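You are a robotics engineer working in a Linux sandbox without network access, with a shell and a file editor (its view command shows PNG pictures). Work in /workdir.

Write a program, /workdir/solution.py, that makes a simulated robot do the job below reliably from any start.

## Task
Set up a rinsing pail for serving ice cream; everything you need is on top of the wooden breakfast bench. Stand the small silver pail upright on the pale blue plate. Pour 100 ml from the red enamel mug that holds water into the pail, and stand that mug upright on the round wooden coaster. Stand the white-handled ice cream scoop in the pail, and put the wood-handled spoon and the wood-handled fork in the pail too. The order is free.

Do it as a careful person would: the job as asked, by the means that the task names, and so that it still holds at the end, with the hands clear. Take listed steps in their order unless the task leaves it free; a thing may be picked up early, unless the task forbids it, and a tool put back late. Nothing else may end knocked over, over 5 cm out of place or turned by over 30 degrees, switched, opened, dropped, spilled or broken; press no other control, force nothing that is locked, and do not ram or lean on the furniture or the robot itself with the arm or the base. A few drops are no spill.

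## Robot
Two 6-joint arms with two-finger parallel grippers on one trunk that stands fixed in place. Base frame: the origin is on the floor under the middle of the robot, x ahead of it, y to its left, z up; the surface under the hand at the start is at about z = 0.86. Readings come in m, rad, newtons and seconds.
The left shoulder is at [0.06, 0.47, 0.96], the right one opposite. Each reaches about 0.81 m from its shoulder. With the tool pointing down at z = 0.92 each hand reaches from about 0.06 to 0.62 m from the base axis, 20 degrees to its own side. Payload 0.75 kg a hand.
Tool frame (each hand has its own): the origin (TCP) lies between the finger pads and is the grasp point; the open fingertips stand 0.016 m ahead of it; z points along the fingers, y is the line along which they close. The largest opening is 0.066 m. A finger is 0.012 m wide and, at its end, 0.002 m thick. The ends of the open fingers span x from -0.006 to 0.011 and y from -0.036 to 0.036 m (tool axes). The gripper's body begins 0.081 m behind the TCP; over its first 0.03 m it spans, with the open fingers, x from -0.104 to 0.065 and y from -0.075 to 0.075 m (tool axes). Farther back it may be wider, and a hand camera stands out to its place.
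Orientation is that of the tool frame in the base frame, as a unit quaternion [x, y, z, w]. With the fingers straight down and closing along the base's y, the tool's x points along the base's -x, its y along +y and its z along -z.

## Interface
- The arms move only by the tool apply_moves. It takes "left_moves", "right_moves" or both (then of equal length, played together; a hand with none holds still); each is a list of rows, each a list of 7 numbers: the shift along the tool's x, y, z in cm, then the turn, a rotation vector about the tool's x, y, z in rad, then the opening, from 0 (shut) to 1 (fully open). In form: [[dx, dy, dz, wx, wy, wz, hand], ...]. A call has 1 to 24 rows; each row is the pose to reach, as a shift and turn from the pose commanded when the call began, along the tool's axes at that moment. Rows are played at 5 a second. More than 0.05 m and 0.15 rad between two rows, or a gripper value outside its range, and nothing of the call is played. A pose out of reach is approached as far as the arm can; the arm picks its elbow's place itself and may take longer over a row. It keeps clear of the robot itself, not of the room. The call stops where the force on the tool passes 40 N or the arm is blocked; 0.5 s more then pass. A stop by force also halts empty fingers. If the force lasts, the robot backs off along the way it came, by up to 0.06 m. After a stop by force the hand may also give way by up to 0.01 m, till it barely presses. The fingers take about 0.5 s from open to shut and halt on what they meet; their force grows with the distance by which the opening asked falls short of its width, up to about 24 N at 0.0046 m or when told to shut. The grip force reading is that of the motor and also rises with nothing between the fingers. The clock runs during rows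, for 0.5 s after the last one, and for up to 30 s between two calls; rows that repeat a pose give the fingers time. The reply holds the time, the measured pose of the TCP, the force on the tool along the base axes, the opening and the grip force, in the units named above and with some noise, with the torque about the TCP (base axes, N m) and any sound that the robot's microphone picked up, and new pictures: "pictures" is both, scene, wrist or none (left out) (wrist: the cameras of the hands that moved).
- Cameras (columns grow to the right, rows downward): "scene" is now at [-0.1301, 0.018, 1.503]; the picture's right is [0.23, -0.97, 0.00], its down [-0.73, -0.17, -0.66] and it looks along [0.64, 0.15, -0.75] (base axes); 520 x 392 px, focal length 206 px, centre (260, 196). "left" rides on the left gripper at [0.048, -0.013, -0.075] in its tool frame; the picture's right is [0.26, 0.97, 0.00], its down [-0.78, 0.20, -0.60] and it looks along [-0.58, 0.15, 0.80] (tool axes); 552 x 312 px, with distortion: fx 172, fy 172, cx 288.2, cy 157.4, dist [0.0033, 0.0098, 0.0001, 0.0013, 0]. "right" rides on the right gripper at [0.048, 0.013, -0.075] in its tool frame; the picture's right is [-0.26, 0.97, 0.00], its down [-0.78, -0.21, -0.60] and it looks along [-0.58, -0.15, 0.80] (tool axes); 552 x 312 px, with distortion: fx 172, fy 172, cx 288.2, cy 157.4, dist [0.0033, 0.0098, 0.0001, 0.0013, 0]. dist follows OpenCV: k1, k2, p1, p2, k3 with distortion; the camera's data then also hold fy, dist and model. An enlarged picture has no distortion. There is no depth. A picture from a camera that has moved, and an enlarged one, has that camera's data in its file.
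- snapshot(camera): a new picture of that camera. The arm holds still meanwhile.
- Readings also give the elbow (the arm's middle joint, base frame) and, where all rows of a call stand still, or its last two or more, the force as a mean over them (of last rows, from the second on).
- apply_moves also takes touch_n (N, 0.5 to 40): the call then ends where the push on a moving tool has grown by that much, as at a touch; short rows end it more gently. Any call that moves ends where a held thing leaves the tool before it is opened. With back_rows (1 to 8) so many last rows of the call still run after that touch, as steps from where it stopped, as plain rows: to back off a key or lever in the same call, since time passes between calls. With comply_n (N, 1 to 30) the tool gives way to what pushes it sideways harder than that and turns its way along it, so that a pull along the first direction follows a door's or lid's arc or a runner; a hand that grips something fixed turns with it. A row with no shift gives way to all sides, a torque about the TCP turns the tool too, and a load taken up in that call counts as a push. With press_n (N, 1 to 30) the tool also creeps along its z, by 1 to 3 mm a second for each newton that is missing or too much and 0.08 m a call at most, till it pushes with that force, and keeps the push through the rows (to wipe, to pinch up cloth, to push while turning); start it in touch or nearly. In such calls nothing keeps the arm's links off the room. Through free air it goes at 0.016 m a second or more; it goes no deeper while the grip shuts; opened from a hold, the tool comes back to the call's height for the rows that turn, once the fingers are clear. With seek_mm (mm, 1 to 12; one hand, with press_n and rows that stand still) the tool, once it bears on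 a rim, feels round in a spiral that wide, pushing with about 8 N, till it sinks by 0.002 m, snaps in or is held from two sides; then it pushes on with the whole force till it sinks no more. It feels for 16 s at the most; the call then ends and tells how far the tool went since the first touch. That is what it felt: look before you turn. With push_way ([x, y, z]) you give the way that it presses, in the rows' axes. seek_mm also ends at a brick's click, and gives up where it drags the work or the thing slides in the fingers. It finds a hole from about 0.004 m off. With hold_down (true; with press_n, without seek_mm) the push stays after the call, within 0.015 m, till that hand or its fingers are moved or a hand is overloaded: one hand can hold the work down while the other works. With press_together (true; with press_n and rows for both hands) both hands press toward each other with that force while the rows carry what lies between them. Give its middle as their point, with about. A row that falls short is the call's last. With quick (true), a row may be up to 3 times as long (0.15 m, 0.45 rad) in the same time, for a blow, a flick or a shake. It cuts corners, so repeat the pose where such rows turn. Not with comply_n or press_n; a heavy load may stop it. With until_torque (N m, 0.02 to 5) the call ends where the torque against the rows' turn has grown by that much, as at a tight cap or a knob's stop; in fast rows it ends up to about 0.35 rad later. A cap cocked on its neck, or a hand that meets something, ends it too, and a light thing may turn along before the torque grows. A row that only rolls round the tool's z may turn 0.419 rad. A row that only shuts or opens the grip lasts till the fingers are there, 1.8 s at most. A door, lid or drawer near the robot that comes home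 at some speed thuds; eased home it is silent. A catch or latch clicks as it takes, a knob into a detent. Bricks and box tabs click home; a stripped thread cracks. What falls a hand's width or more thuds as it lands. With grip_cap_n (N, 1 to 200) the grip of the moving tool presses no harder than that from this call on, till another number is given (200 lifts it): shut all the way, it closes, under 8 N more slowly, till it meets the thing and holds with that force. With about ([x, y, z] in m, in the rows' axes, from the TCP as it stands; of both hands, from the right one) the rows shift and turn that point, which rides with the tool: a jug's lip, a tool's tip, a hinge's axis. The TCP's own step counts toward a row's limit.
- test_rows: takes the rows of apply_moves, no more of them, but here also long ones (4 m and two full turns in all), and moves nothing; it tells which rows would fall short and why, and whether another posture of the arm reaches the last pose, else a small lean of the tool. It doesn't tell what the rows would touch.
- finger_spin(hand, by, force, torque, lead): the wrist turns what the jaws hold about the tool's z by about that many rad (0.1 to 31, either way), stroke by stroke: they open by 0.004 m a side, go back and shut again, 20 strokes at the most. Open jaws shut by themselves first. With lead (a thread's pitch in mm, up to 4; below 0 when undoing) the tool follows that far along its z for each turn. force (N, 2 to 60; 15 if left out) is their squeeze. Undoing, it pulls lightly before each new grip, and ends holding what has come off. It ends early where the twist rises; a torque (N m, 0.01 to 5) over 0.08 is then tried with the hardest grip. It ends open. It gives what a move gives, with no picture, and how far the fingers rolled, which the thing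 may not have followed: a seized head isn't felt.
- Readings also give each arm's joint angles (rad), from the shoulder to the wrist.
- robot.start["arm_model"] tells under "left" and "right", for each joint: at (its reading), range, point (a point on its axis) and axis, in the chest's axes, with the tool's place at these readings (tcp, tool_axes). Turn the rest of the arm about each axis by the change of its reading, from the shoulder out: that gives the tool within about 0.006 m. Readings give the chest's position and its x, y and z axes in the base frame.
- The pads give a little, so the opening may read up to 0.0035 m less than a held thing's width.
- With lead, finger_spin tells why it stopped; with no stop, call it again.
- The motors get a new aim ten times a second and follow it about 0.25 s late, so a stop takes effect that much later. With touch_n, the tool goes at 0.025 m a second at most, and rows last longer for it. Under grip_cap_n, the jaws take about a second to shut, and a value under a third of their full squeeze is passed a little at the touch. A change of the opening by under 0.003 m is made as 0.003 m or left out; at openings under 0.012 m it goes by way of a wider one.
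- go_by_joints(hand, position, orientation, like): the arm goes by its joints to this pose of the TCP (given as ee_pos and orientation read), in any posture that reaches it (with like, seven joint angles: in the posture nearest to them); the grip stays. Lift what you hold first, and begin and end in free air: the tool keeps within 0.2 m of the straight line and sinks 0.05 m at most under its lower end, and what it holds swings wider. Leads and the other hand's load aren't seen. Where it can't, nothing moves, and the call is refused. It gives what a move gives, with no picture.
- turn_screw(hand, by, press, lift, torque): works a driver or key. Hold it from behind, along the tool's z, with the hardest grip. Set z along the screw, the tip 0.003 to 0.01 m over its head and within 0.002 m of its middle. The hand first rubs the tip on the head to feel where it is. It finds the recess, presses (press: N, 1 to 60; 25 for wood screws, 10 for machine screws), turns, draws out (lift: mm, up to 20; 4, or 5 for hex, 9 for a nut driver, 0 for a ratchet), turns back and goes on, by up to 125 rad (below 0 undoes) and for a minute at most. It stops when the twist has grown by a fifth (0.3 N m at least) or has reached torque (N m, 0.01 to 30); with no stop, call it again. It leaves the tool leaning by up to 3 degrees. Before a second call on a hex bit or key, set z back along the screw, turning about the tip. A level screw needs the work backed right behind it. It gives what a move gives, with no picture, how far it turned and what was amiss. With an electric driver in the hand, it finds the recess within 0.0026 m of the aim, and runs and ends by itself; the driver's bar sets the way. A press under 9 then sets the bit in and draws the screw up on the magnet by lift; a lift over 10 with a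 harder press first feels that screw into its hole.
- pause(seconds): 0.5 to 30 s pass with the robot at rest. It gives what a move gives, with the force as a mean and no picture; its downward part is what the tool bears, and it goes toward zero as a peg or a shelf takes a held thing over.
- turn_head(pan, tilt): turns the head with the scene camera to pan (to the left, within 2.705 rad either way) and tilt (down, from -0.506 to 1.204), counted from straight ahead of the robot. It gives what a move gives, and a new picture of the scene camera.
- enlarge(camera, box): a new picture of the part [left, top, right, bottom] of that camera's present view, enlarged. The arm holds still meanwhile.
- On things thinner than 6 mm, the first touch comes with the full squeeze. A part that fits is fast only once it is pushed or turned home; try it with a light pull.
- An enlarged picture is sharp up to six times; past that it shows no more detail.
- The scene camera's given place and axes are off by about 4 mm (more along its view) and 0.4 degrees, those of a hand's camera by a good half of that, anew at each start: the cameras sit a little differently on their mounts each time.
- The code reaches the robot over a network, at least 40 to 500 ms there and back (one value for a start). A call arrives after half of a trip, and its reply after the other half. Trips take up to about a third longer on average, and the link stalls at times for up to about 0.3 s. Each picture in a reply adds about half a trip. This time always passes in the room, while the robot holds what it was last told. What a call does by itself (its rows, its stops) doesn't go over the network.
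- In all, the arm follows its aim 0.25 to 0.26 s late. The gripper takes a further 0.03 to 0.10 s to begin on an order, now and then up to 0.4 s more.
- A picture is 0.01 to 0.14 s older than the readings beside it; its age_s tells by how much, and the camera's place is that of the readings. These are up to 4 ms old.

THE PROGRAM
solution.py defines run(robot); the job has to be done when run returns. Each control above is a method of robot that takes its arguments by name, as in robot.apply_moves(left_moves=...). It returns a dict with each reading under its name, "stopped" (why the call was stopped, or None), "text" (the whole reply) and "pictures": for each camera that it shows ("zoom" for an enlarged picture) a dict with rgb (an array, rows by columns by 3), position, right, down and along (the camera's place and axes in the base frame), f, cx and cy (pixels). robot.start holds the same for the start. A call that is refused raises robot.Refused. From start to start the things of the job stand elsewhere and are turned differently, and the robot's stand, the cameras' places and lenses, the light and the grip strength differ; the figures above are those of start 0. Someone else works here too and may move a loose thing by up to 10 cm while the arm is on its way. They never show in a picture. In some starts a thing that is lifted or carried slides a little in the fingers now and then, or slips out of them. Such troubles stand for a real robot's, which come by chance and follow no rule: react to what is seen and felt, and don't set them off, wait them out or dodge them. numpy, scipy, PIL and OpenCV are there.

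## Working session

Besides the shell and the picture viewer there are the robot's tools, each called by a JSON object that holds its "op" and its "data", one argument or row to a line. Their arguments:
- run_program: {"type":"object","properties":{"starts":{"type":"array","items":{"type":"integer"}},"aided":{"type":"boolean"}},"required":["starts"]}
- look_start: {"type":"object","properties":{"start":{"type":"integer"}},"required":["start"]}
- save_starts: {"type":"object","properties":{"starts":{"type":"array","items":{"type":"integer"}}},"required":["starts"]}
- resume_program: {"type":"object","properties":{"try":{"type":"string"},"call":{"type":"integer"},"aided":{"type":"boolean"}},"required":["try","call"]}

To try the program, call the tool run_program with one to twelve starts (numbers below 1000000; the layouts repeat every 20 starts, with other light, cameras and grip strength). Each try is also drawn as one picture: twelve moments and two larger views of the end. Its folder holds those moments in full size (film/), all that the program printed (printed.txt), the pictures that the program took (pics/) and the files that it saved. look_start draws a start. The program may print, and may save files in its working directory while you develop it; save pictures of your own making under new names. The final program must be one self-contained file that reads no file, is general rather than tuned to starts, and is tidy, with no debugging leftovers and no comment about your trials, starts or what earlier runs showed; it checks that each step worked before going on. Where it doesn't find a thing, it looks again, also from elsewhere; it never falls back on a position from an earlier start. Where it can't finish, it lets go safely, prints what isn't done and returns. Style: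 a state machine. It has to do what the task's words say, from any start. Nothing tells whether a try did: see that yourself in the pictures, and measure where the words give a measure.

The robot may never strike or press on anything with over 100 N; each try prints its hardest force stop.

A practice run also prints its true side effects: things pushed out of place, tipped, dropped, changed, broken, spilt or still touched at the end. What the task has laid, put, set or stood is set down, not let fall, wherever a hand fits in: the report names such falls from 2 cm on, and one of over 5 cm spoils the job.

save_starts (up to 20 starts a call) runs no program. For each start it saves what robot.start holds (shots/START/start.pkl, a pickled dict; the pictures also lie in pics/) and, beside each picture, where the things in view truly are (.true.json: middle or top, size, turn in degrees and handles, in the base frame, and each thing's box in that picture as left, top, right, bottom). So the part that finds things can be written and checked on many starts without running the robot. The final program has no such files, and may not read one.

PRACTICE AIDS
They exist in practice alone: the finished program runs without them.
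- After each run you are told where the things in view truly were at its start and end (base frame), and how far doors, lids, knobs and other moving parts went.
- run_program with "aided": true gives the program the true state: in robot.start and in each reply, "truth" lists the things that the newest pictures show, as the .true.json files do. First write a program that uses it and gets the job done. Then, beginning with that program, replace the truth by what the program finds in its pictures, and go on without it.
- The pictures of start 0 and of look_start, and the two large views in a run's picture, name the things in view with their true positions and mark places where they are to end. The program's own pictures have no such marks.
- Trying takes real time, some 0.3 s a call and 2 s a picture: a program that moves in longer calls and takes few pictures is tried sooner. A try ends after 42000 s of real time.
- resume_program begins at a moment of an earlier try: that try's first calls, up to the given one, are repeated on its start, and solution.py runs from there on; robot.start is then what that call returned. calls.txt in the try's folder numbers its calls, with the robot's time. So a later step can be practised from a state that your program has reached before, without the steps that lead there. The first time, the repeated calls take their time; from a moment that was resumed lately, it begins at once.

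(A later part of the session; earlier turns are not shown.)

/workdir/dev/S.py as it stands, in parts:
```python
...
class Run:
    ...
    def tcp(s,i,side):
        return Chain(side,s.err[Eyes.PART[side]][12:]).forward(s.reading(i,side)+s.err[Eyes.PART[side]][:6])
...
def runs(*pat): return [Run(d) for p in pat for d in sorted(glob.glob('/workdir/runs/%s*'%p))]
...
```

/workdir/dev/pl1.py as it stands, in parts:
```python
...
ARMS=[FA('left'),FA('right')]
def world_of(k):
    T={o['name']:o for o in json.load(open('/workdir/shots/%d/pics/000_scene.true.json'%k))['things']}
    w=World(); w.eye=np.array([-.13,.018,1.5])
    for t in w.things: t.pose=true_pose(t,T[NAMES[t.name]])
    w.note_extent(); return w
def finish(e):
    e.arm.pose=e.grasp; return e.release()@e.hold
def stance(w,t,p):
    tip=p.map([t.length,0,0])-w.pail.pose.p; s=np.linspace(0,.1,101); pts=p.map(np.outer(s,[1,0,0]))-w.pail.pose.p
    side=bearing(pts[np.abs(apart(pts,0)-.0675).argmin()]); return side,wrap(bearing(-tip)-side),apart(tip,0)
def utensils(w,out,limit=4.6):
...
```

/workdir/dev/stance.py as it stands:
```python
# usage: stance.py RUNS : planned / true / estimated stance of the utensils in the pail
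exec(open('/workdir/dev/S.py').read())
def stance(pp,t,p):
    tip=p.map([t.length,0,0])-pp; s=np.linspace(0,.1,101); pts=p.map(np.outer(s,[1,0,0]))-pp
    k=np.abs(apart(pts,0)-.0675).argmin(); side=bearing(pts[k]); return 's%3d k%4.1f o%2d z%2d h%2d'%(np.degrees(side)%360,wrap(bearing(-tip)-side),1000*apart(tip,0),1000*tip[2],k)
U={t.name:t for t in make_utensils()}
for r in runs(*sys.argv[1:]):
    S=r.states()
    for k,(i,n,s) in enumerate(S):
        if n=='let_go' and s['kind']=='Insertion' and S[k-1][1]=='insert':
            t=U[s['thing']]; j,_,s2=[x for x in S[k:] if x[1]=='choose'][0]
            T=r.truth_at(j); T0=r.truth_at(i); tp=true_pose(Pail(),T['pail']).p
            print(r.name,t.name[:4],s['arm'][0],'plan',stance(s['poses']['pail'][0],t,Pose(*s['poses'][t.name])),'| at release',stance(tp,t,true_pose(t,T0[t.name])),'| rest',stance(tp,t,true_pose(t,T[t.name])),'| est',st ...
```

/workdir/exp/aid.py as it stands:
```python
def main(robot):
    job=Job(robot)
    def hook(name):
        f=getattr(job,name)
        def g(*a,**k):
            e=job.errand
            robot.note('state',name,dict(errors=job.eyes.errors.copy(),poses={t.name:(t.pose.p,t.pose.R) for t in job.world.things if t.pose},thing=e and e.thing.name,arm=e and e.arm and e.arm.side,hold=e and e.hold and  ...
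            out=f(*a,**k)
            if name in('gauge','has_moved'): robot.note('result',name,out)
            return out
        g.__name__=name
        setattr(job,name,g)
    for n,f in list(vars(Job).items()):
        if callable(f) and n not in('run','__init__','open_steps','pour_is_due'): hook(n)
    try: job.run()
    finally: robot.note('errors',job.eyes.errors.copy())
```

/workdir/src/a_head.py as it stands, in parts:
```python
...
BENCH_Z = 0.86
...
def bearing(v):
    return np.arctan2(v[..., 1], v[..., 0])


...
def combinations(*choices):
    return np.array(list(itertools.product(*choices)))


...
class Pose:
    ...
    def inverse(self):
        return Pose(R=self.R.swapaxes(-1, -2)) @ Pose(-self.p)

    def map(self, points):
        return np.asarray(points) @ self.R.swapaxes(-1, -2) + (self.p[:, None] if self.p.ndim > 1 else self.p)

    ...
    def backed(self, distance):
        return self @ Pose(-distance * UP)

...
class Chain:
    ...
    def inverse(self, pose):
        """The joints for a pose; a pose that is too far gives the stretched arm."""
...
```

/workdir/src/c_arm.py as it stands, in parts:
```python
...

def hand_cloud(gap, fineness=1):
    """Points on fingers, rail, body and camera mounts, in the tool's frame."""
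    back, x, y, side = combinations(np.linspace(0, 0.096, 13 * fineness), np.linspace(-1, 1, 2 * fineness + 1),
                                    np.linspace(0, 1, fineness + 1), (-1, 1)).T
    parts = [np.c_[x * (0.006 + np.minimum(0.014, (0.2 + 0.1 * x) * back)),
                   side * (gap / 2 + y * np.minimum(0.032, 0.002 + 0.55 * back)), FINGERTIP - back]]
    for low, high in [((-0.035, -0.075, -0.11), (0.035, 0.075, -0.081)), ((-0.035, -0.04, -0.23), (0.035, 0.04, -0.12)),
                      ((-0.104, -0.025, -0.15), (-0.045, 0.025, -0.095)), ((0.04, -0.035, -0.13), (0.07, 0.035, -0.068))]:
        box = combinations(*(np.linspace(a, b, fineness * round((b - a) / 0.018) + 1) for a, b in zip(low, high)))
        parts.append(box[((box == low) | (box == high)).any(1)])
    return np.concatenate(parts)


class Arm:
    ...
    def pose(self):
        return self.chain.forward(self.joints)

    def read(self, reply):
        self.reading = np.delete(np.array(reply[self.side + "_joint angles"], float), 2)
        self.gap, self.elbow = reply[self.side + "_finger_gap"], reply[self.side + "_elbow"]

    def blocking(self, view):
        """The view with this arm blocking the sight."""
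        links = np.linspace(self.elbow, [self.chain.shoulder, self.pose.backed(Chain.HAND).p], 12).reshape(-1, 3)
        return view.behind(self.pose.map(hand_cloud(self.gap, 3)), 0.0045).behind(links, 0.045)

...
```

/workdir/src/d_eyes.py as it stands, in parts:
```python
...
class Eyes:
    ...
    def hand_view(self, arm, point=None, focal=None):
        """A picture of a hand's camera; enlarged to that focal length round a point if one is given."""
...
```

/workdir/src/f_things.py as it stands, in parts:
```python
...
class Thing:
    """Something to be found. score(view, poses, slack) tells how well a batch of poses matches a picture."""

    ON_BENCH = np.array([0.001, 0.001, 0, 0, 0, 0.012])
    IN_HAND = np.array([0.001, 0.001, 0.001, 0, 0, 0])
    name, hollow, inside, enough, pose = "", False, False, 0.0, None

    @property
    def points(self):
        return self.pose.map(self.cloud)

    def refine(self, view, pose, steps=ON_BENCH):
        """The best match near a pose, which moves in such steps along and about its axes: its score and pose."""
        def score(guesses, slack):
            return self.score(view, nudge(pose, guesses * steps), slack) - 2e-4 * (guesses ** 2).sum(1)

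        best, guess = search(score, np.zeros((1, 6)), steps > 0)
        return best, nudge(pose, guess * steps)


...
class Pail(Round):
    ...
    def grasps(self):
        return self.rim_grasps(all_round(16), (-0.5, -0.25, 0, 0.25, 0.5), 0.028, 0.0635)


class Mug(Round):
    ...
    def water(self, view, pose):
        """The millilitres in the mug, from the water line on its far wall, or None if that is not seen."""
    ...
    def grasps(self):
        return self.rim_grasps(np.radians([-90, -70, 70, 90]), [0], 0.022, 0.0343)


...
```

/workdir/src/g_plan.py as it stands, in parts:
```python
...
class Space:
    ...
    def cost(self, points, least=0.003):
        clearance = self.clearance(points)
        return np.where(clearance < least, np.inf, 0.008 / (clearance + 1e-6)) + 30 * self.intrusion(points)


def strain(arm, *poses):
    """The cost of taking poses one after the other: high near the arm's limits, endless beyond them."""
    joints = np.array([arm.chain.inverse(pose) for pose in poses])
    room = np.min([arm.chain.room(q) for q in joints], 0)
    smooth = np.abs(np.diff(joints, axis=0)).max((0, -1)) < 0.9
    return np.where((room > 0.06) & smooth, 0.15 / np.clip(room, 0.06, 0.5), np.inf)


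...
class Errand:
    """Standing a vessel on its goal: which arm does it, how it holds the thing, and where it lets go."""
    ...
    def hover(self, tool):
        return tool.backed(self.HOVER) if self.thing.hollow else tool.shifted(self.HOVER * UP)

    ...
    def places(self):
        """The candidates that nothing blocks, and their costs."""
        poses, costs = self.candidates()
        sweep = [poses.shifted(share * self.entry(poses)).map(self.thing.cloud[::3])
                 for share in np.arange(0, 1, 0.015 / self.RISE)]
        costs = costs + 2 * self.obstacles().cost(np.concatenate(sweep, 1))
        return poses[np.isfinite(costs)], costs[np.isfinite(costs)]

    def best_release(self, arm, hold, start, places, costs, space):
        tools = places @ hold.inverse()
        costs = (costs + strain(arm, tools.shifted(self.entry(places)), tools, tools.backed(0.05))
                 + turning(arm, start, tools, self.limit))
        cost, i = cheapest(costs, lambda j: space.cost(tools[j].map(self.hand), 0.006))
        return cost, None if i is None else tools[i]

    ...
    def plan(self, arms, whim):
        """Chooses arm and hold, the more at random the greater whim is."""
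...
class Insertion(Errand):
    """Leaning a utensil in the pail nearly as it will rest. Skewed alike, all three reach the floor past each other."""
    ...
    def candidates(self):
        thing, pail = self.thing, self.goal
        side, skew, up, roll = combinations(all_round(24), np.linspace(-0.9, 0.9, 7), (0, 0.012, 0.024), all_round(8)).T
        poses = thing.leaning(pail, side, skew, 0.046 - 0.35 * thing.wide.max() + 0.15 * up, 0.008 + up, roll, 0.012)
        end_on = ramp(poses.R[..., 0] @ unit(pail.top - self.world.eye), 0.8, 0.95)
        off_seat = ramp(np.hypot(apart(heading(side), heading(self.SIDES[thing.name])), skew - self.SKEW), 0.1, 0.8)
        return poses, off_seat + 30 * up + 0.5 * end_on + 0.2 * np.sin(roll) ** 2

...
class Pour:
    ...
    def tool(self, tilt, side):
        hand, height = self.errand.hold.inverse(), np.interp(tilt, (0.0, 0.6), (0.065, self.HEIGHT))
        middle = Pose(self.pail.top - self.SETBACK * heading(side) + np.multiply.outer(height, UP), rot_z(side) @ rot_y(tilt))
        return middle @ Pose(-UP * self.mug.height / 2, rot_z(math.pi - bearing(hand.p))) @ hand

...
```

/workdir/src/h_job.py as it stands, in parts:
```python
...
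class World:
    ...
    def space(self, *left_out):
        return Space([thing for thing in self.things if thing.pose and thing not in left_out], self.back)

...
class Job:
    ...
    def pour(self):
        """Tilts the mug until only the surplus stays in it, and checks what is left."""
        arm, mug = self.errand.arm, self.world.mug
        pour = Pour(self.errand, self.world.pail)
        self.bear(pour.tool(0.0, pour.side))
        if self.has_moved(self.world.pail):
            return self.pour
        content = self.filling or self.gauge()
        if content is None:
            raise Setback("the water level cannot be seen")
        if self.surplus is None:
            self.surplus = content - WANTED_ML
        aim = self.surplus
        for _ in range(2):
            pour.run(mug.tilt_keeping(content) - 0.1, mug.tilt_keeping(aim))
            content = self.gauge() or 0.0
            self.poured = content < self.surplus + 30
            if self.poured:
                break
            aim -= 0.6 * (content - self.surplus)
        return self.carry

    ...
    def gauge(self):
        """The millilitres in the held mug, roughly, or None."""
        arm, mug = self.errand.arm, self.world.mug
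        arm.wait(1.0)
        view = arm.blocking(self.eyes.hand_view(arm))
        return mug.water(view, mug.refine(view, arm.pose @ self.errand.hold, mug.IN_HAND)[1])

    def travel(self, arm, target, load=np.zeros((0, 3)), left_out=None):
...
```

```bash
cd /workdir && cat > /tmp/t6.py <<'E'
exec(open('/workdir/dev/S.py').read())
for r in runs('019'):
    for i,n,s in r.states('insert'):
        side=s['arm']; T=r.tcp(i+1,side); H=hand_cloud(.01); P=T.map(H); k=P[:,2].argmin()
        print(r.name,i+1,s['thing'],side,'z axis',T.R[:,2].round(2),'x axis',T.R[:,0].round(2),'lowest',P[k].round(3),H[k].round(3),'wrist',T.backed(.2).p.round(3),r.log[i+1][2][side+'_force'],r.log[i+1][2][side+'_torque'])
E
python3 /tmp/t6.py; cat runs/019_start0/printed.txt; ls runs/019_start0/film
```

```text
019_start0 150 scoop left z axis [ 0.5  -0.14 -0.85] x axis [-0.65 -0.71 -0.27] lowest [0.426 0.216 0.997] [0.006 0.007 0.016] wrist [0.326 0.245 1.186] [1.6, -0.4, 6.2] [0.21, 0.35, 0.1]
019_start0 188 fork right z axis [0.9  0.4  0.16] x axis [ 0.23 -0.76  0.61] lowest [0.269 0.065 0.904] [-0.104  0.025 -0.15 ] wrist [ 0.239 -0.021  0.979] [-6.2, -14.3, 4.2] [-0.2, 0.36, 0.18]
019_start0 226 spoon right z axis [-0.08  0.91  0.4 ] x axis [ 0.03 -0.4   0.92] lowest [ 0.367 -0.046  0.855] [-0.104 -0.025 -0.15 ] wrist [ 0.399 -0.131  0.931] [-9.4, -13.7, 13.1] [-1.81, 0.23, -0.24]
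019_start0 230 spoon right z axis [-0.08  0.92  0.4 ] x axis [ 0.03 -0.39  0.92] lowest [ 0.368 -0.045  0.856] [-0.104 -0.025 -0.15 ] wrist [ 0.4   -0.129  0.932] [-8.1, -12.6, 13.0] [-1.8, 0.2, -0.22]
019_start0 236 spoon right z axis [-0.08  0.92  0.4 ] x axis [ 0.03 -0.39  0.92] lowest [ 0.367 -0.046  0.856] [-0.104 -0.025 -0.15 ] wrist [ 0.399 -0.131  0.932] [-10.1, -13.5, 12.0] [-1.47, 0.24, -0.24]
019_start0 241 spoon right z axis [0.18 0.93 0.32] x axis [-0.06 -0.31  0.95] lowest [ 0.362 -0.043  0.858] [-0.104  0.025 -0.15 ] wrist [ 0.322 -0.118  0.941] [-8.7, -12.7, 11.1] [-1.46, 0.51, -0.14]
019_start4 149 scoop left z axis [ 0.35  0.69 -0.63] x axis [-0.29 -0.56 -0.77] lowest [0.396 0.242 0.992] [ 0.006 -0.007  0.016] wrist [0.316 0.1   1.134] [1.7, -1.8, 4.7] [0.38, 0.05, 0.2]
019_start4 205 fork right z axis [-0.34  0.93 -0.16] x axis [ 0.51  0.04 -0.86] lowest [0.34  0.036 0.942] [ 0.07   0.035 -0.068] wrist [ 0.377 -0.076  1.04 ] [-11.1, -16.2, 2.3] [0.1, 0.04, 0.37]
019_start4 240 spoon left z axis [ 0.98 -0.19 -0.  ] x axis [ 0.13  0.66 -0.74] lowest [0.208 0.118 0.92 ] [ 0.035 -0.075 -0.081] wrist [0.098 0.172 0.997] [-0.6, -2.3, 6.2] [0.07, 0.44, -0.15]
019_start8 157 scoop left z axis [ 0.98 -0.21  0.  ] x axis [0.13 0.62 0.78] lowest [0.309 0.24  0.908] [-0.104 -0.025 -0.15 ] wrist [0.269 0.296 1.005] [3.7, -1.6, 7.1] [0.16, 0.43, -0.06]
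019_start8 195 fork right z axis [0.9  0.4  0.16] x axis [ 0.23 -0.76  0.6 ] lowest [0.31  0.105 0.904] [-0.104  0.025 -0.15 ] wrist [0.28  0.018 0.979] [-8.1, -19.0, 5.4] [-0.09, 0.29, 0.2]
019_start8 294 spoon left z axis [ 0.07 -0.8  -0.6 ] x axis [ 0.04 -0.6   0.8 ] lowest [0.384 0.268 0.976] [-0.104  0.025 -0.095] wrist [0.407 0.292 1.122] [2.2, -0.9, 6.0] [0.08, 0.23, -0.34]
Setback in carry: the spoon has met something in the pail
Setback in carry: the spoon has met something in the pail
Setback in carry: the spoon has met something in the pail
The rinsing pail is set up.
00_0s.png
01_21s.png
02_45s.png
03_76s.png
04_100s.png
05_125s.png
06_158s.png
07_200s.png
08_250s.png
09_315s.png
10_397s.png
11_473s.png
```

View /workdir/runs/019_start0/film.png

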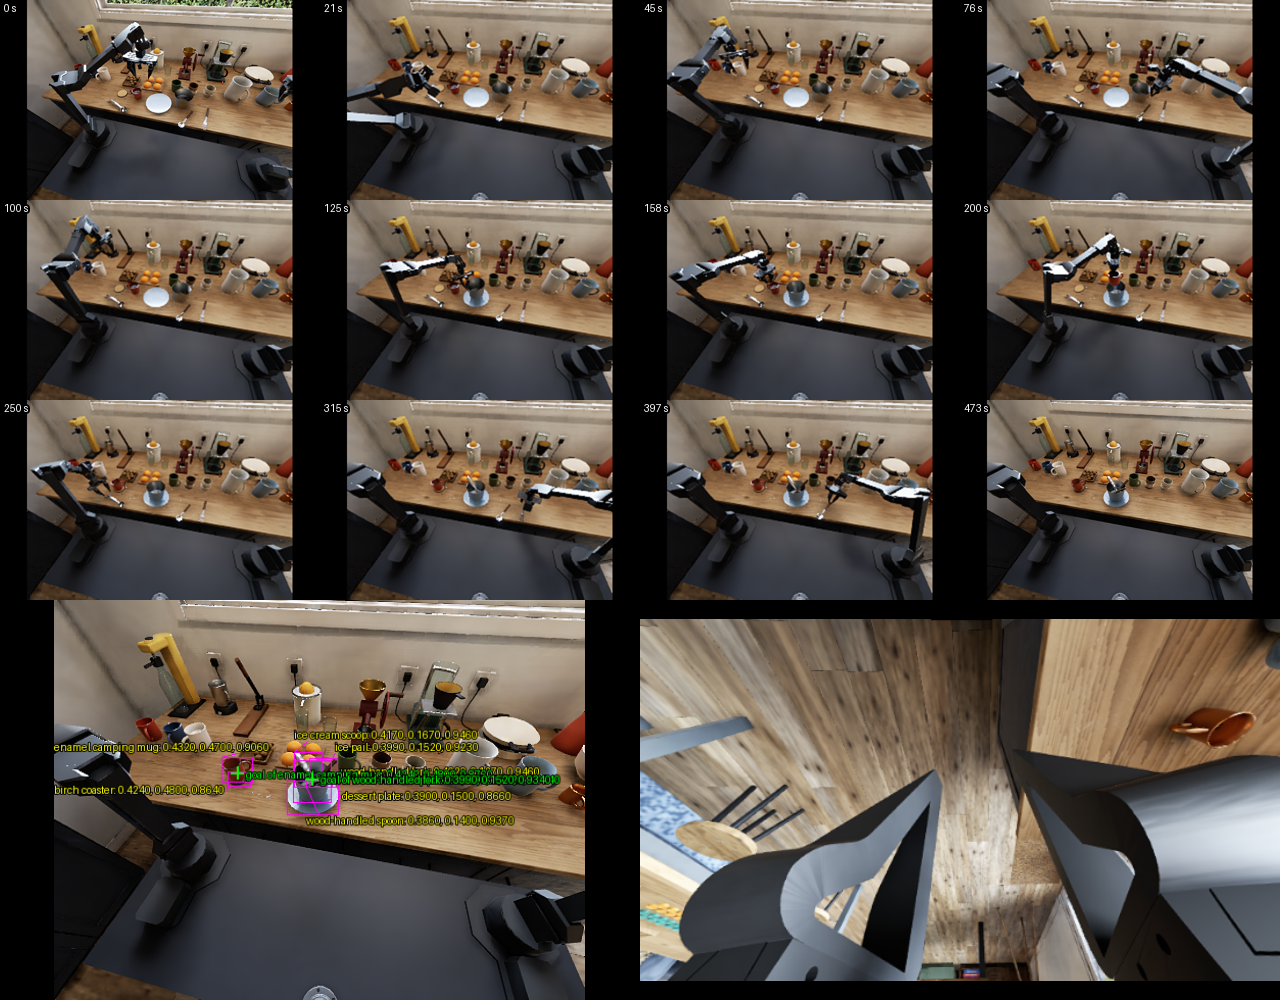

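```bash
cd /workdir
python3 - <<'E'
import re
def sub(f,a,b):
    s=open(f).read(); assert s.count(a)==1,(f,a,s.count(a)); open(f,'w').write(s.replace(a,b))
sub('src/c_arm.py','''def hand_cloud(gap, fineness=1):
    """Points on fingers, rail, body and camera mounts, in the tool's frame."""
''','''HAND_BOXES = [((-0.035, -0.075, -0.11), (0.035, 0.075, -0.081)), ((-0.035, -0.04, -0.23), (0.035, 0.04, -0.12)),
              ((-0.104, -0.025, -0.15), (-0.045, 0.025, -0.095)), ((0.04, -0.035, -0.13), (0.07, 0.035, -0.068))]
HAND_CORNERS = np.concatenate([combinations(*zip(*box)) for box in HAND_BOXES])


def hand_cloud(gap, fineness=1):
    """Points on fingers, rail, body and camera mounts, in the tool's frame."""
''')
sub('src/c_arm.py','''    for low, high in [((-0.035, -0.075, -0.11), (0.035, 0.075, -0.081)), ((-0.035, -0.04, -0.23), (0.035, 0.04, -0.12)),
                      ((-0.104, -0.025, -0.15), (-0.045, 0.025, -0.095)), ((0.04, -0.035, -0.13), (0.07, 0.035, -0.068))]:
''','''    for low, high in HAND_BOXES:
''')
sub('src/g_plan.py','''    """The cost of taking poses one after the other: high near the arm's limits, endless beyond them."""
''','''    """The cost of taking poses in turn: high near the arm's limits, endless beyond them or too near the bench."""
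''')
sub('src/g_plan.py','''    return np.where((room > 0.06) & smooth, 0.15''','''    lowest = np.min([pose.map(HAND_CORNERS)[..., 2] for pose in poses], (0, -1))
    return np.where((room > 0.06) & smooth & (lowest > BENCH_Z + 0.03), 0.15''')
sub('src/h_job.py','''        view = arm.blocking(self.eyes.hand_view(arm))
        return mug.water(view, mug.refine(view, arm.pose @ self.errand.hold, mug.IN_HAND)[1])
''','''        return mug.water(arm.blocking(self.eyes.hand_view(arm)), arm.pose @ self.errand.hold)
''')
sub('src/f_things.py','''    ON_BENCH = np.array([0.001, 0.001, 0, 0, 0, 0.012])
    IN_HAND = np.array([0.001, 0.001, 0.001, 0, 0, 0])
''','')
sub('src/f_things.py','''    def refine(self, view, pose, steps=ON_BENCH):
        """The best match near a pose, which moves in such steps along and about its axes: its score and pose."""
        def score''','''    def refine(self, view, pose):
        """The best match near a pose on the bench: its score and pose."""
        steps = np.array([0.001, 0.001, 0, 0, 0, 0.012])

        def score''')
E
cat > dev/sub.py <<'E'
def sub(f,a,b):
    s=open(f).read(); assert s.count(a)==1,(f,a,s.count(a)); open(f,'w').write(s.replace(a,b))
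E
(python3 dev/pl1.py 0 10 > /tmp/p0.txt &  python3 dev/pl1.py 10 20 > /tmp/p1.txt; wait; cat /tmp/p0.txt /tmp/p1.txt)
```

```text
0 l 1.5 | l 1.5 | sco l 2.5 s59 k0.9 r45 c40 h18 | for r 2.5 s300 k0.9 r-45 c21 h17 | spo r 3.8 s240 k0.9 r-90 c11 h27 13s
1 l 1.5 | l 1.5 | sco l 2.1 s59 k0.9 r135 c40 h25 | for r 2.6 s300 k0.9 r-45 c21 h17 | spo r 3.7 s240 k0.9 r-90 c11 h28 12s
2 l 1.5 | l 1.5 | sco l 2.3 s59 k0.9 r45 c40 h18 | for r 3.1 s300 k0.9 r-90 c26 h39 | spo r 4.4 s254 k0.6 r-90 c10 h22 12s
3 r 1.5 | l 1.5 | sco l 2.4 s59 k0.9 r89 c40 h13 | for r 2.1 s300 k0.9 r-45 c21 h25 | spo r 3.6 s255 k0.9 r-45 c18 h31 12s
4 l 1.5 | l 1.5 | sco l 2.3 s44 k0.9 r0 c40 h21 | for r 2.9 s285 k0.9 r-90 c20 h35 | spo l 2.8 s240 k0.9 r0 c21 h21 12s
5 l 1.5 | l 1.5 | sco l 2.4 s59 k0.9 r44 c40 h19 | for r 2.8 s300 k0.9 r-45 c21 h13 | spo r 3.8 s240 k0.9 r-90 c11 h27 12s
6 l 1.5 | l 1.5 | sco l 2.1 s59 k0.9 r45 c40 h19 | for r 2.2 s300 k0.9 r-45 c21 h25 | spo r 3.7 s240 k0.9 r-90 c11 h28 12s
7 l 1.5 | l 1.5 | sco l 2.5 s59 k0.9 r89 c40 h13 | for r 2.2 s300 k0.9 r-45 c21 h25 | spo l 2.7 s239 k0.9 r0 c13 h21 12s
8 l 1.5 | l 1.5 | sco l 2.6 s59 k0.9 r89 c40 h13 | for r 3.5 s285 k0.9 r-90 c30 h39 | spo (5.2) R1.8 l 3.4 s240 k0.9 r0 c15 h10 15s
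9 l 1.5 | l 1.5 | sco l 2.0 s59 k0.9 r45 c40 h19 | for r 3.0 s285 k0.9 r-90 c18 h29 | spo l 2.6 s240 k0.9 r0 c15 h24 12s
10 l 1.5 | l 1.5 | sco l 2.3 s59 k0.9 r45 c40 h19 | for r 2.3 s300 k0.9 r-45 c21 h32 | spo r 3.7 s240 k0.9 r-90 c11 h27 12s
11 r 1.6 | l 1.5 | sco l 2.4 s59 k0.9 r89 c40 h13 | for r 2.2 s300 k0.9 r-45 c21 h25 | spo (4.9) R2.5 l 4.2 s240 k0.9 r-45 c21 h19 15s
12 r 1.6 | l 1.4 | sco l 2.3 s59 k0.9 r45 c40 h18 | for r 2.3 s300 k0.9 r-45 c21 h32 | spo (5.2) R2.3 l 3.6 s255 k0.9 r0 c15 h13 15s
13 l 1.5 | l 1.5 | sco l 2.3 s59 k0.9 r45 c40 h18 | for r 2.2 s300 k0.9 r-45 c21 h25 | spo r 3.9 s240 k0.9 r-90 c11 h27 12s
14 r 1.5 | l 1.4 | sco l 3.7 s14 k0.0 r0 c40 h10 | for r 4.4 s164 k-0.9 r45 c17 h25 | spo (5.4) R2.7 r 5.3 s179 k-0.9 r44 c9 h17 15s
15 l 1.5 | l 1.5 | sco l 2.5 s59 k0.9 r89 c40 h13 | for r 2.2 s300 k0.9 r-45 c21 h25 | spo r 4.0 s240 k0.9 r-90 c11 h27 12s
16 l 1.5 | l 1.4 | sco l 2.2 s59 k0.9 r134 c40 h25 | for r 2.7 s300 k0.9 r-45 c21 h17 | spo r 4.1 s240 k0.9 r-90 c11 h27 12s
17 l 1.5 | l 1.5 | sco l 2.3 s59 k0.9 r44 c40 h18 | for r 2.7 s285 k0.9 r-90 c18 h29 | spo r 4.4 s225 k0.9 r134 c14 h18 12s
18 l 1.5 | l 1.5 | sco l 2.3 s59 k0.9 r45 c40 h18 | for r 2.3 s300 k0.9 r-45 c21 h25 | spo r 3.8 s240 k0.9 r-90 c11 h27 12s
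19 r 1.5 | l 1.4 | sco l 2.5 s59 k0.9 r89 c40 h13 | for r 2.1 s300 k0.9 r-45 c21 h25 | spo l 3.6 s255 k0.9 r0 c21 h12 12s
```

```bash
cd /workdir && cat > /tmp/t7.py <<'E'
import sys; sys.argv=sys.argv[:1]
exec(open('/workdir/dev/pl1.py').read())
w=world_of(14)
for t in w.things: print(t.name,t.pose.p.round(3),np.degrees(bearing(t.pose.R[:,0])).round())
print(w.front,w.back)
for t,g in((w.pail,w.plate),(w.mug,w.coaster)):
    e=Errand(t,g,w).plan(ARMS,0); t.pose=finish(e)
t=w.utensils[0]; e=Insertion(t,w.pail,w); G=t.grasps(); sp=w.space(t); arm=ARMS[0]
near=sp.cost(np.concatenate([p.map(e.hand) for p in(G,e.hover(G))],1)); st=strain(arm,e.hover(G),G); pl=e.places()
for i,c in enumerate(combinations(t.holds,(-0.75, -0.5, -0.25, 0, 0.25, 0.5, 0.75),(0,1))):
    h=G[i].inverse()@t.pose; c2,tool=e.best_release(arm,h,G[i],*pl,sp)
    print(c,near[i].round(2),st[i].round(2),round(c2,2),tool and np.round(stance(w,t,tool@h),2),arm.chain.inverse(G[i]).round(2))
E
python3 /tmp/t7.py
```

```text
plate [0.34 0.1  0.86] 90.0
coaster [0.38  0.392 0.86 ] 90.0
pail [ 0.38 -0.08  0.86] 90.0
mug [0.38  0.278 0.86 ] 90.0
scoop [0.297 0.439 0.873] -111.0
fork [ 0.381 -0.145  0.864] 180.0
spoon [ 0.418 -0.269  0.864] 157.0
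0.264 0.4624814499949126
[ 0.035 -0.75   0.   ] 1.8 inf 1.39 [1.05 0.9  0.04] [-0.26  0.1   2.33  0.62  1.27 -2.55]
[ 0.035 -0.75   1.   ] 2.33 inf 1.39 [1.05 0.9  0.04] [-0.26  0.1   2.33  0.62  1.27  0.59]
[ 0.035 -0.5    0.   ] inf 0.48 1.42 [1.05 0.9  0.04] [-0.13 -0.04  2.38  0.49  1.11 -2.35]
[ 0.035 -0.5    1.   ] inf 0.3 1.45 [1.05 0.9  0.04] [-0.13 -0.04  2.38  0.49  1.11  0.8 ]
[ 0.035 -0.25   0.   ] inf 0.35 1.42 [1.05 0.9  0.04] [ 0.06 -0.15  2.42  0.29  0.97 -2.05]
[ 0.035 -0.25   1.   ] inf 0.3 1.59 [0.78 0.9  0.04] [ 0.06 -0.15  2.42  0.29  0.97  1.09]
[0.035 0.    0.   ] inf 0.3 1.82 [1.05 0.9  0.04] [ 0.28 -0.2   2.44  0.    0.9  -1.65]
[0.035 0.    1.   ] inf 0.3 2.14 [0.52 0.6  0.04] [ 0.28 -0.2   2.44  0.    0.9   1.49]
[0.035 0.25  0.   ] 1.51 0.3 2.47 [ 1.31 -0.9   0.04] [ 0.5  -0.18  2.44 -0.31  0.94 -1.23]
[0.035 0.25  1.   ] 0.99 0.3 2.55 [0.26 0.   0.04] [ 0.5  -0.18  2.44 -0.31  0.94  1.91]
[0.035 0.5   0.   ] 0.66 0.3 inf None [ 0.71 -0.09  2.43 -0.54  1.05 -0.89]
[0.035 0.5   1.   ] 0.47 0.41 inf None [ 0.71 -0.09  2.43 -0.54  1.05  2.25]
[0.035 0.75  0.   ] 0.39 inf inf None [ 0.86  0.05  2.4  -0.69  1.21 -0.64]
[0.035 0.75  1.   ] 0.32 inf inf None [ 0.86  0.05  2.4  -0.69  1.21  2.5 ]
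[ 0.05 -0.75  0.  ] inf inf 1.68 [1.05 0.9  0.04] [-0.22  0.08  2.36  0.65  1.25 -2.53]
[ 0.05 -0.75  1.  ] inf inf 1.83 [1.05 0.9  0.04] [-0.22  0.08  2.36  0.65  1.25  0.61]
[ 0.05 -0.5   0.  ] inf 0.45 2.08 [1.05 0.9  0.04] [-0.07 -0.06  2.4   0.51  1.09 -2.31]
[ 0.05 -0.5   1.  ] inf 0.3 2.01 [1.05 0.9  0.04] [-0.07 -0.06  2.4   0.51  1.09  0.83]
[ 0.05 -0.25  0.  ] inf 0.31 2.11 [1.05 0.9  0.04] [ 0.12 -0.16  2.43  0.3   0.96 -2.  ]
[ 0.05 -0.25  1.  ] inf 0.3 2.29 [0.78 0.9  0.04] [ 0.12 -0.16  2.43  0.3   0.96  1.15]
[0.05 0.   0.  ] 1.68 0.3 2.24 [1.05 0.9  0.04] [ 0.34 -0.2   2.44  0.    0.9  -1.59]
[0.05 0.   1.  ] 1.08 0.3 2.48 [0.52 0.9  0.04] [ 0.34 -0.2   2.44  0.    0.9   1.55]
[0.05 0.25 0.  ] 0.64 0.3 3.15 [-1.31  0.9   0.04] [ 0.57 -0.17  2.44 -0.3   0.95 -1.18]
[0.05 0.25 1.  ] 0.45 0.3 2.93 [0.26 0.   0.04] [ 0.57 -0.17  2.44 -0.3   0.95  1.96]
[0.05 0.5  0.  ] 0.36 0.3 inf None [ 0.76 -0.07  2.41 -0.52  1.08 -0.85]
[0.05 0.5  1.  ] 0.29 0.44 inf None [ 0.76 -0.07  2.41 -0.52  1.08  2.29]
[0.05 0.75 0.  ] 0.26 inf inf None [ 0.91  0.07  2.37 -0.66  1.23 -0.62]
[0.05 0.75 1.  ] 0.26 inf inf None [ 0.91  0.07  2.37 -0.66  1.23  2.52]
```

```bash
cd /workdir && python3 - <<'E'
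exec(open('dev/sub.py').read())
sub('src/g_plan.py','''return poses, off_seat + 30 * up''','''return poses, off_seat + 0.4 * (self.SKEW - np.abs(skew)) + 30 * up''')
sub('src/h_job.py','self.surplus + 30','self.surplus + 25')
E
python3 dev/pl1.py 14 15; dev/mk.sh src/*.py exp/common.py exp/aid.py
```

```text
14 r 1.5 | l 1.4 | sco l 3.9 s90 k-0.9 r45 c40 h13 | for r 3.4 s284 k-0.9 r-90 c28 h19 | spo (6.0) R2.7 l 5.9 s240 k-0.3 r0 c7 h13 14s
```

{"op": "run_program", "data": {
  "starts": [10,11,12,14,17,19],
  "aided": true
}}

```text
start 10: the program ran to its end; ended at 537 s after 292 calls; force stops 0; side effects: none; picture: runs/020_start10/film.png
truly, at the start (base frame, m): ice pail middle [0.38, -0.03, 0.91], turned 90.0 degrees; dessert plate middle [0.34, 0.15, 0.866], turned 90.0 degrees; enamel camping mug middle [0.373, 0.321, 0.897], turned -94.0 degrees; birch coaster middle [0.39, 0.503, 0.864], turned -84.0 degrees; ice cream scoop middle [0.286, 0.413, 0.873], turned 87.0 degrees; wood-handled spoon middle [0.243, -0.103, 0.864], turned 58.0 degrees; wood-handled fork middle [0.295, -0.185, 0.864], turned -101.0 degrees; enamel water jug middle [0.523, -0.43, 0.945], turned -150.0 degrees; halved orange middle [0.508, 0.205, 0.892], turned 170.0 degrees; halved orange middle [0.508, 0.295, 0.892], turned -150.0 degrees; batter jug middle [0.533, -0.668, 0.92], turned -110.0 degrees; small cutting board middle [0.55, 0.25, 0.867], turned 90.0 degrees; stoneware mug middle [0.511, 0.025, 0.905], turned -120.0 degrees; walnut middle [0.488, 0.432, 0.881], turned 130.0 degrees; ground coffee jar middle [0.52, -0.23, 0.903], turned -90.0 degrees; walnut middle [0.518, 0.416, 0.881], turned -20.0 degrees
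truly, at the end (base frame, m): ice pail middle [0.347, 0.149, 0.923], turned 80.0 degrees; dessert plate middle [0.34, 0.15, 0.866], turned 90.0 degrees; enamel camping mug middle [0.376, 0.48, 0.906], turned -106.0 degrees; birch coaster middle [0.39, 0.503, 0.864], turned -84.0 degrees; ice cream scoop middle [0.373, 0.169, 0.951], turned -100.0 degrees; wood-handled spoon middle [0.333, 0.13, 0.942], turned -2.0 degrees; wood-handled fork middle [0.357, 0.128, 0.944], turned 43.0 degrees
truly, parts that move: coffee brewer switch turns from 0 (shut) to 50 (open) degrees: -0 at the start, -0 to -0 on the way, -0 at the end; waffle iron switch turns from 0 (shut) to 50 (open) degrees: -0 at the start, -0 to -0 on the way, -0 at the end; breakfast bench third top drawer slides from 0 (shut) to 710 (open) mm: 0 at the start, 0 to 0 on the way, 0 at the end; coffee mill crank turns from 0 (shut) to 360 (open) degrees: 0 at the start, 0 to 0 on the way, 0 at the end; breakfast bench second top drawer slides from 0 (shut) to 710 (open) mm: 0 at the start, 0 to 0 on the way, 0 at the end
Setback in approach: the spoon has been moved
The rinsing pail is set up.

start 11: the program ran to its end; ended at 684 s after 401 calls; force stops 1, the hardest at 40 N; side effects: none; picture: runs/020_start11/film.png
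truly, at the start (base frame, m): ice pail middle [0.48, -0.08, 0.91], turned 90.0 degrees; dessert plate middle [0.44, 0.1, 0.866], turned 90.0 degrees; enamel camping mug middle [0.48, 0.298, 0.897], turned 90.0 degrees; birch coaster middle [0.481, 0.459, 0.864], turned -13.0 degrees; ice cream scoop middle [0.343, 0.361, 0.873], turned 103.0 degrees; wood-handled spoon middle [0.459, -0.212, 0.864], turned 87.0 degrees; wood-handled fork middle [0.386, -0.145, 0.864], turned 90.0 degrees; enamel water jug middle [0.623, -0.48, 0.945], turned -150.0 degrees; halved orange middle [0.608, 0.155, 0.892], turned 170.0 degrees
truly, at the end (base frame, m): ice pail middle [0.444, 0.098, 0.923], turned 111.0 degrees; dessert plate middle [0.44, 0.1, 0.866], turned 90.0 degrees; enamel camping mug middle [0.477, 0.446, 0.906], turned -104.0 degrees; birch coaster middle [0.484, 0.458, 0.864], turned -13.0 degrees; ice cream scoop middle [0.467, 0.117, 0.95], turned -98.0 degrees; wood-handled spoon middle [0.459, -0.212, 0.864], turned 87.0 degrees; wood-handled fork middle [0.455, 0.08, 0.943], turned 40.0 degrees
truly, parts that move: breakfast bench third top drawer slides from 0 (shut) to 710 (open) mm: 0 at the start, 0 to 0 on the way, 0 at the end
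Setback in carry: stopped in row 3 (right hand): the force on the tool passed its limit at 40 N (the readings are from after the stop); the commanded pose is now the measured one
Setback in pour: no way to tilt the mug over the pail
Setback in pour: no way to tilt the mug over the pail
Setback in pour: no way to tilt the mug over the pail
Setback in pour: no way to tilt the mug over the pail
Setback in pour: no way to tilt the mug over the pail
Setback in pour: no way to tilt the mug over the pail
Setback in pour: no way to tilt the mug over the pail
Setback in pour: no way to tilt the mug over the pail
Setback in pour: no way to tilt the mug over the pail
Setback in pour: no way to tilt the mug over the pail
Setback in pour: no way to tilt the mug over the pail
Setback in pour: no way to tilt the mug over the pail
Setback in pour: no way to tilt the mug over the pail
Setback in pour: no way to tilt the mug over the pail
Traceback (most recent call last):
  File "solution.py", line 1469, in run
    try: main(rec)
         ~~~~^^^^^
  File "solution.py", line 1486, in main
    try: job.run()
         ~~~~~~~^^
  File "solution.py", line 1178, in run
    state = state()
  File "solution.py", line 1479, in g
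    out=f(*a,**k)
  File "solution.py", line 1220, in search
    self.travel(arm, tools[np.argmin(strain(arm, tools) + world.space().cost(tools.map(hand_cloud(arm.gap))))])
                                     ~~~~~~^^^^^^^^^^^^
  File "solution.py", line 947, in strain
    smooth = np.abs(np.diff(joints, axis=0)).max((0, -1)) < 0.9
             ~~~~~~~~~~~~~~~~~~~~~~~~~~~~~~~~~~~^^^^^^^^^
ValueError: zero-size array to reduction operation maximum which has no identity

start 12: the program ran to its end; ended at 829 s after 495 calls; force stops 2, the hardest at 40 N; side effects: none; picture: runs/020_start12/film.png
truly, at the start (base frame, m): ice pail middle [0.48, -0.08, 0.91], turned 90.0 degrees; dessert plate middle [0.44, 0.1, 0.866], turned 90.0 degrees; enamel camping mug middle [0.465, 0.284, 0.897], turned -167.0 degrees; birch coaster middle [0.45, 0.44, 0.864], turned 60.0 degrees; ice cream scoop middle [0.33, 0.369, 0.873], turned 100.0 degrees; wood-handled spoon middle [0.339, -0.097, 0.864], turned 128.0 degrees; wood-handled fork middle [0.377, -0.262, 0.864], turned -110.0 degrees; enamel water jug middle [0.623, -0.48, 0.945], turned -150.0 degrees; halved orange middle [0.608, 0.155, 0.892], turned 170.0 degrees
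truly, at the end (base frame, m): ice pail middle [0.441, 0.102, 0.923], turned 154.0 degrees; dessert plate middle [0.44, 0.1, 0.866], turned 90.0 degrees; enamel camping mug middle [0.46, 0.428, 0.906], turned -60.0 degrees; birch coaster middle [0.452, 0.439, 0.864], turned 60.0 degrees; ice cream scoop middle [0.465, 0.123, 0.951], turned -100.0 degrees; wood-handled spoon middle [0.428, 0.085, 0.942], turned -9.0 degrees; wood-handled fork middle [0.452, 0.083, 0.943], turned 44.0 degrees
truly, parts that move: breakfast bench second top drawer slides from 0 (shut) to 710 (open) mm: 0 at the start, 0 to 0 on the way, 0 at the end; breakfast bench third top drawer slides from 0 (shut) to 710 (open) mm: 0 at the start, 0 to 0 on the way, 0 at the end; coffee mill crank turns from 0 (shut) to 360 (open) degrees: 0 at the start, 0 to 0 on the way, 0 at the end
Setback in carry: stopped in row 3 (left hand): the force on the tool passed its limit at 40 N (the readings are from after the stop); the commanded pose is now the measured one
Setback in carry: stopped in row 4 (left hand): the force on the tool passed its limit at 40 N (the readings are from after the stop); the commanded pose is now the measured one
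Setback in pour: no way to tilt the mug over the pail
Setback in pour: no way to tilt the mug over the pail
Setback in pour: no way to tilt the mug over the pail
Setback in pour: no way to tilt the mug over the pail
Setback in pour: no way to tilt the mug over the pail
Setback in pour: no way to tilt the mug over the pail
Setback in pour: no way to tilt the mug over the pail
Setback in pour: no way to tilt the mug over the pail
Setback in pour: no way to tilt the mug over the pail
Setback in pour: no way to tilt the mug over the pail
Setback in pour: no way to tilt the mug over the pail
Setback in pour: no way to tilt the mug over the pail
Setback in pour: no way to tilt the mug over the pail
Setback in pour: no way to tilt the mug over the pail
Setback in approach: the fork has been moved
Not done: the water is not poured.

start 14: the program ran to its end; ended at 570 s after 314 calls; force stops 0; side effects: none; picture: runs/020_start14/film.png
truly, at the start (base frame, m): ice pail middle [0.38, -0.08, 0.91], turned 90.0 degrees; dessert plate middle [0.34, 0.1, 0.866], turned 90.0 degrees; enamel camping mug middle [0.38, 0.298, 0.897], turned 90.0 degrees; birch coaster middle [0.38, 0.392, 0.864], turned 90.0 degrees; ice cream scoop middle [0.264, 0.35, 0.873], turned -111.0 degrees; wood-handled spoon middle [0.34, -0.236, 0.864], turned 67.0 degrees; wood-handled fork middle [0.286, -0.145, 0.864], turned 90.0 degrees; halved orange middle [0.508, 0.155, 0.892], turned 170.0 degrees; halved orange middle [0.508, 0.245, 0.892], turned -150.0 degrees; stoneware mug middle [0.511, -0.025, 0.905], turned -120.0 degrees; coffee bean jar middle [0.52, -0.15, 0.903], turned -90.0 degrees; small cutting board middle [0.55, 0.2, 0.867], turned 90.0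 degrees; walnut middle [0.488, 0.382, 0.881], turned 130.0 degrees; walnut middle [0.518, 0.366, 0.881], turned -20.0 degrees; halved orange middle [0.593, 0.155, 0.892], turned 90.0 degrees; halved orange middle [0.593, 0.245, 0.892], turned 130.0 degrees
truly, at the end (base frame, m): ice pail middle [0.346, 0.096, 0.923], turned 65.0 degrees; dessert plate middle [0.34, 0.1, 0.866], turned 90.0 degrees; enamel camping mug middle [0.376, 0.374, 0.906], turned -104.0 degrees; birch coaster middle [0.38, 0.392, 0.864], turned 90.0 degrees; ice cream scoop middle [0.368, 0.118, 0.949], turned -100.0 degrees; wood-handled spoon middle [0.34, 0.077, 0.941], turned 19.0 degrees; wood-handled fork middle [0.362, 0.081, 0.944], turned 59.0 degrees
truly, parts that move: coffee mill crank turns from 0 (shut) to 360 (open) degrees: 0 at the start, 0 to 0 on the way, 0 at the end; breakfast bench third top drawer slides from 0 (shut) to 710 (open) mm: 0 at the start, 0 to 0 on the way, 0 at the end
Setback in take: the fingers have missed the pail
Setback in approach: the pail has been moved
Setback in take: the fingers have missed the pail
Setback in take: the fingers have missed the pail
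The rinsing pail is set up.

start 17: the program ran to its end; ended at 411 s after 234 calls; force stops 0; side effects: none; picture: runs/020_start17/film.png
truly, at the start (base frame, m): ice pail middle [0.43, 0.02, 0.91], turned 90.0 degrees; dessert plate middle [0.39, 0.2, 0.866], turned 90.0 degrees; enamel camping mug middle [0.431, 0.387, 0.897], turned 177.0 degrees; birch coaster middle [0.414, 0.542, 0.864], turned -2.0 degrees; ice cream scoop middle [0.298, 0.421, 0.873], turned 77.0 degrees; wood-handled spoon middle [0.296, -0.191, 0.864], turned -98.0 degrees; wood-handled fork middle [0.394, -0.102, 0.864], turned -89.0 degrees; enamel water jug middle [0.573, -0.38, 0.945], turned -150.0 degrees; batter jug middle [0.583, -0.618, 0.92], turned -110.0 degrees; halved orange middle [0.558, 0.255, 0.892], turned 170.0 degrees; halved orange middle [0.558, 0.345, 0.892], turned -150.0 degrees; stoneware mug middle [0.561, 0.075, 0.905], turned -120.0 degrees
truly, at the end (base frame, m): ice pail middle [0.39, 0.193, 0.923], turned 115.0 degrees; dessert plate middle [0.39, 0.2, 0.866], turned 90.0 degrees; enamel camping mug middle [0.396, 0.547, 0.906], turned 166.0 degrees; birch coaster middle [0.414, 0.542, 0.864], turned -2.0 degrees; ice cream scoop middle [0.415, 0.211, 0.949], turned -106.0 degrees; wood-handled spoon middle [0.377, 0.173, 0.938], turned 35.0 degrees; wood-handled fork middle [0.398, 0.173, 0.944], turned 16.0 degrees
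truly, parts that move: waffle iron lid turns from 0 (shut) to 100 (open) degrees: -0 at the start, -0 to -0 on the way, -0 at the end; breakfast bench third top drawer slides from 0 (shut) to 710 (open) mm: 0 at the start, 0 to 0 on the way, 0 at the end; coffee brewer switch turns from 0 (shut) to 50 (open) degrees: -0 at the start, -0 to -0 on the way, -0 at the end; coffee mill crank turns from 0 (shut) to 360 (open) degrees: 0 at the start, 0 to 0 on the way, 0 at the end
The rinsing pail is set up.

start 19: the program ran to its end; ended at 716 s after 370 calls; force stops 0; side effects: none; picture: runs/020_start19/film.png
truly, at the start (base frame, m): ice pail middle [0.43, -0.08, 0.91], turned 90.0 degrees; dessert plate middle [0.39, 0.1, 0.866], turned 90.0 degrees; enamel camping mug middle [0.422, 0.308, 0.897], turned 157.0 degrees; birch coaster middle [0.418, 0.443, 0.864], turned -169.0 degrees; ice cream scoop middle [0.303, 0.315, 0.873], turned -93.0 degrees; wood-handled spoon middle [0.262, -0.032, 0.864], turned -178.0 degrees; wood-handled fork middle [0.336, -0.145, 0.864], turned 90.0 degrees; enamel water jug middle [0.573, -0.48, 0.945], turned -150.0 degrees; halved orange middle [0.558, 0.155, 0.892], turned 170.0 degrees; halved orange middle [0.558, 0.245, 0.892], turned -150.0 degrees; ground coffee jar middle [0.57, -0.28, 0.903], turned -90.0 degrees; stoneware mug middle [0.561, -0.025, 0.905], turned -120.0 degrees; walnut middle [0.538, 0.382, 0.881], turned 130.0 degrees; small cutting board middle [0.6, 0.2, 0.867], turned 90.0 degrees; walnut middle [0.568, 0.366, 0.881], turned -20.0 degrees; halved orange middle [0.643, 0.155, 0.892], turned 90.0 degrees
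truly, at the end (base frame, m): ice pail middle [0.392, 0.098, 0.923], turned 93.0 degrees; dessert plate middle [0.39, 0.1, 0.866], turned 90.0 degrees; enamel camping mug middle [0.417, 0.42, 0.906], turned -85.0 degrees; birch coaster middle [0.418, 0.443, 0.864], turned -169.0 degrees; ice cream scoop middle [0.422, 0.124, 0.953], turned -91.0 degrees; wood-handled spoon middle [0.369, 0.082, 0.94], turned -7.0 degrees; wood-handled fork middle [0.405, 0.08, 0.943], turned 54.0 degrees
truly, parts that move: coffee brewer switch turns from 0 (shut) to 50 (open) degrees: -0 at the start, -0 to -0 on the way, -0 at the end; waffle iron switch turns from 0 (shut) to 50 (open) degrees: -0 at the start, -0 to -0 on the way, -0 at the end; breakfast bench third top drawer slides from 0 (shut) to 710 (open) mm: 0 at the start, 0 to 0 on the way, 0 at the end; coffee mill crank turns from 0 (shut) to 360 (open) degrees: 0 at the start, 0 to 0 on the way, 0 at the end; breakfast bench second top drawer slides from 0 (shut) to 710 (open) mm: 0 at the start, 0 to 0 on the way, 0 at the end
Setback in take: the fingers have missed the pail
Setback in take: the fingers have missed the pail
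Setback in take: the fingers have missed the pail
Setback in take: the fingers have missed the pail
Setback in approach: the scoop has been moved
Setback in carry: stopped in row 9 (left hand): the held thing left the tool; the commanded pose is now the measured one
The rinsing pail is set up.
```

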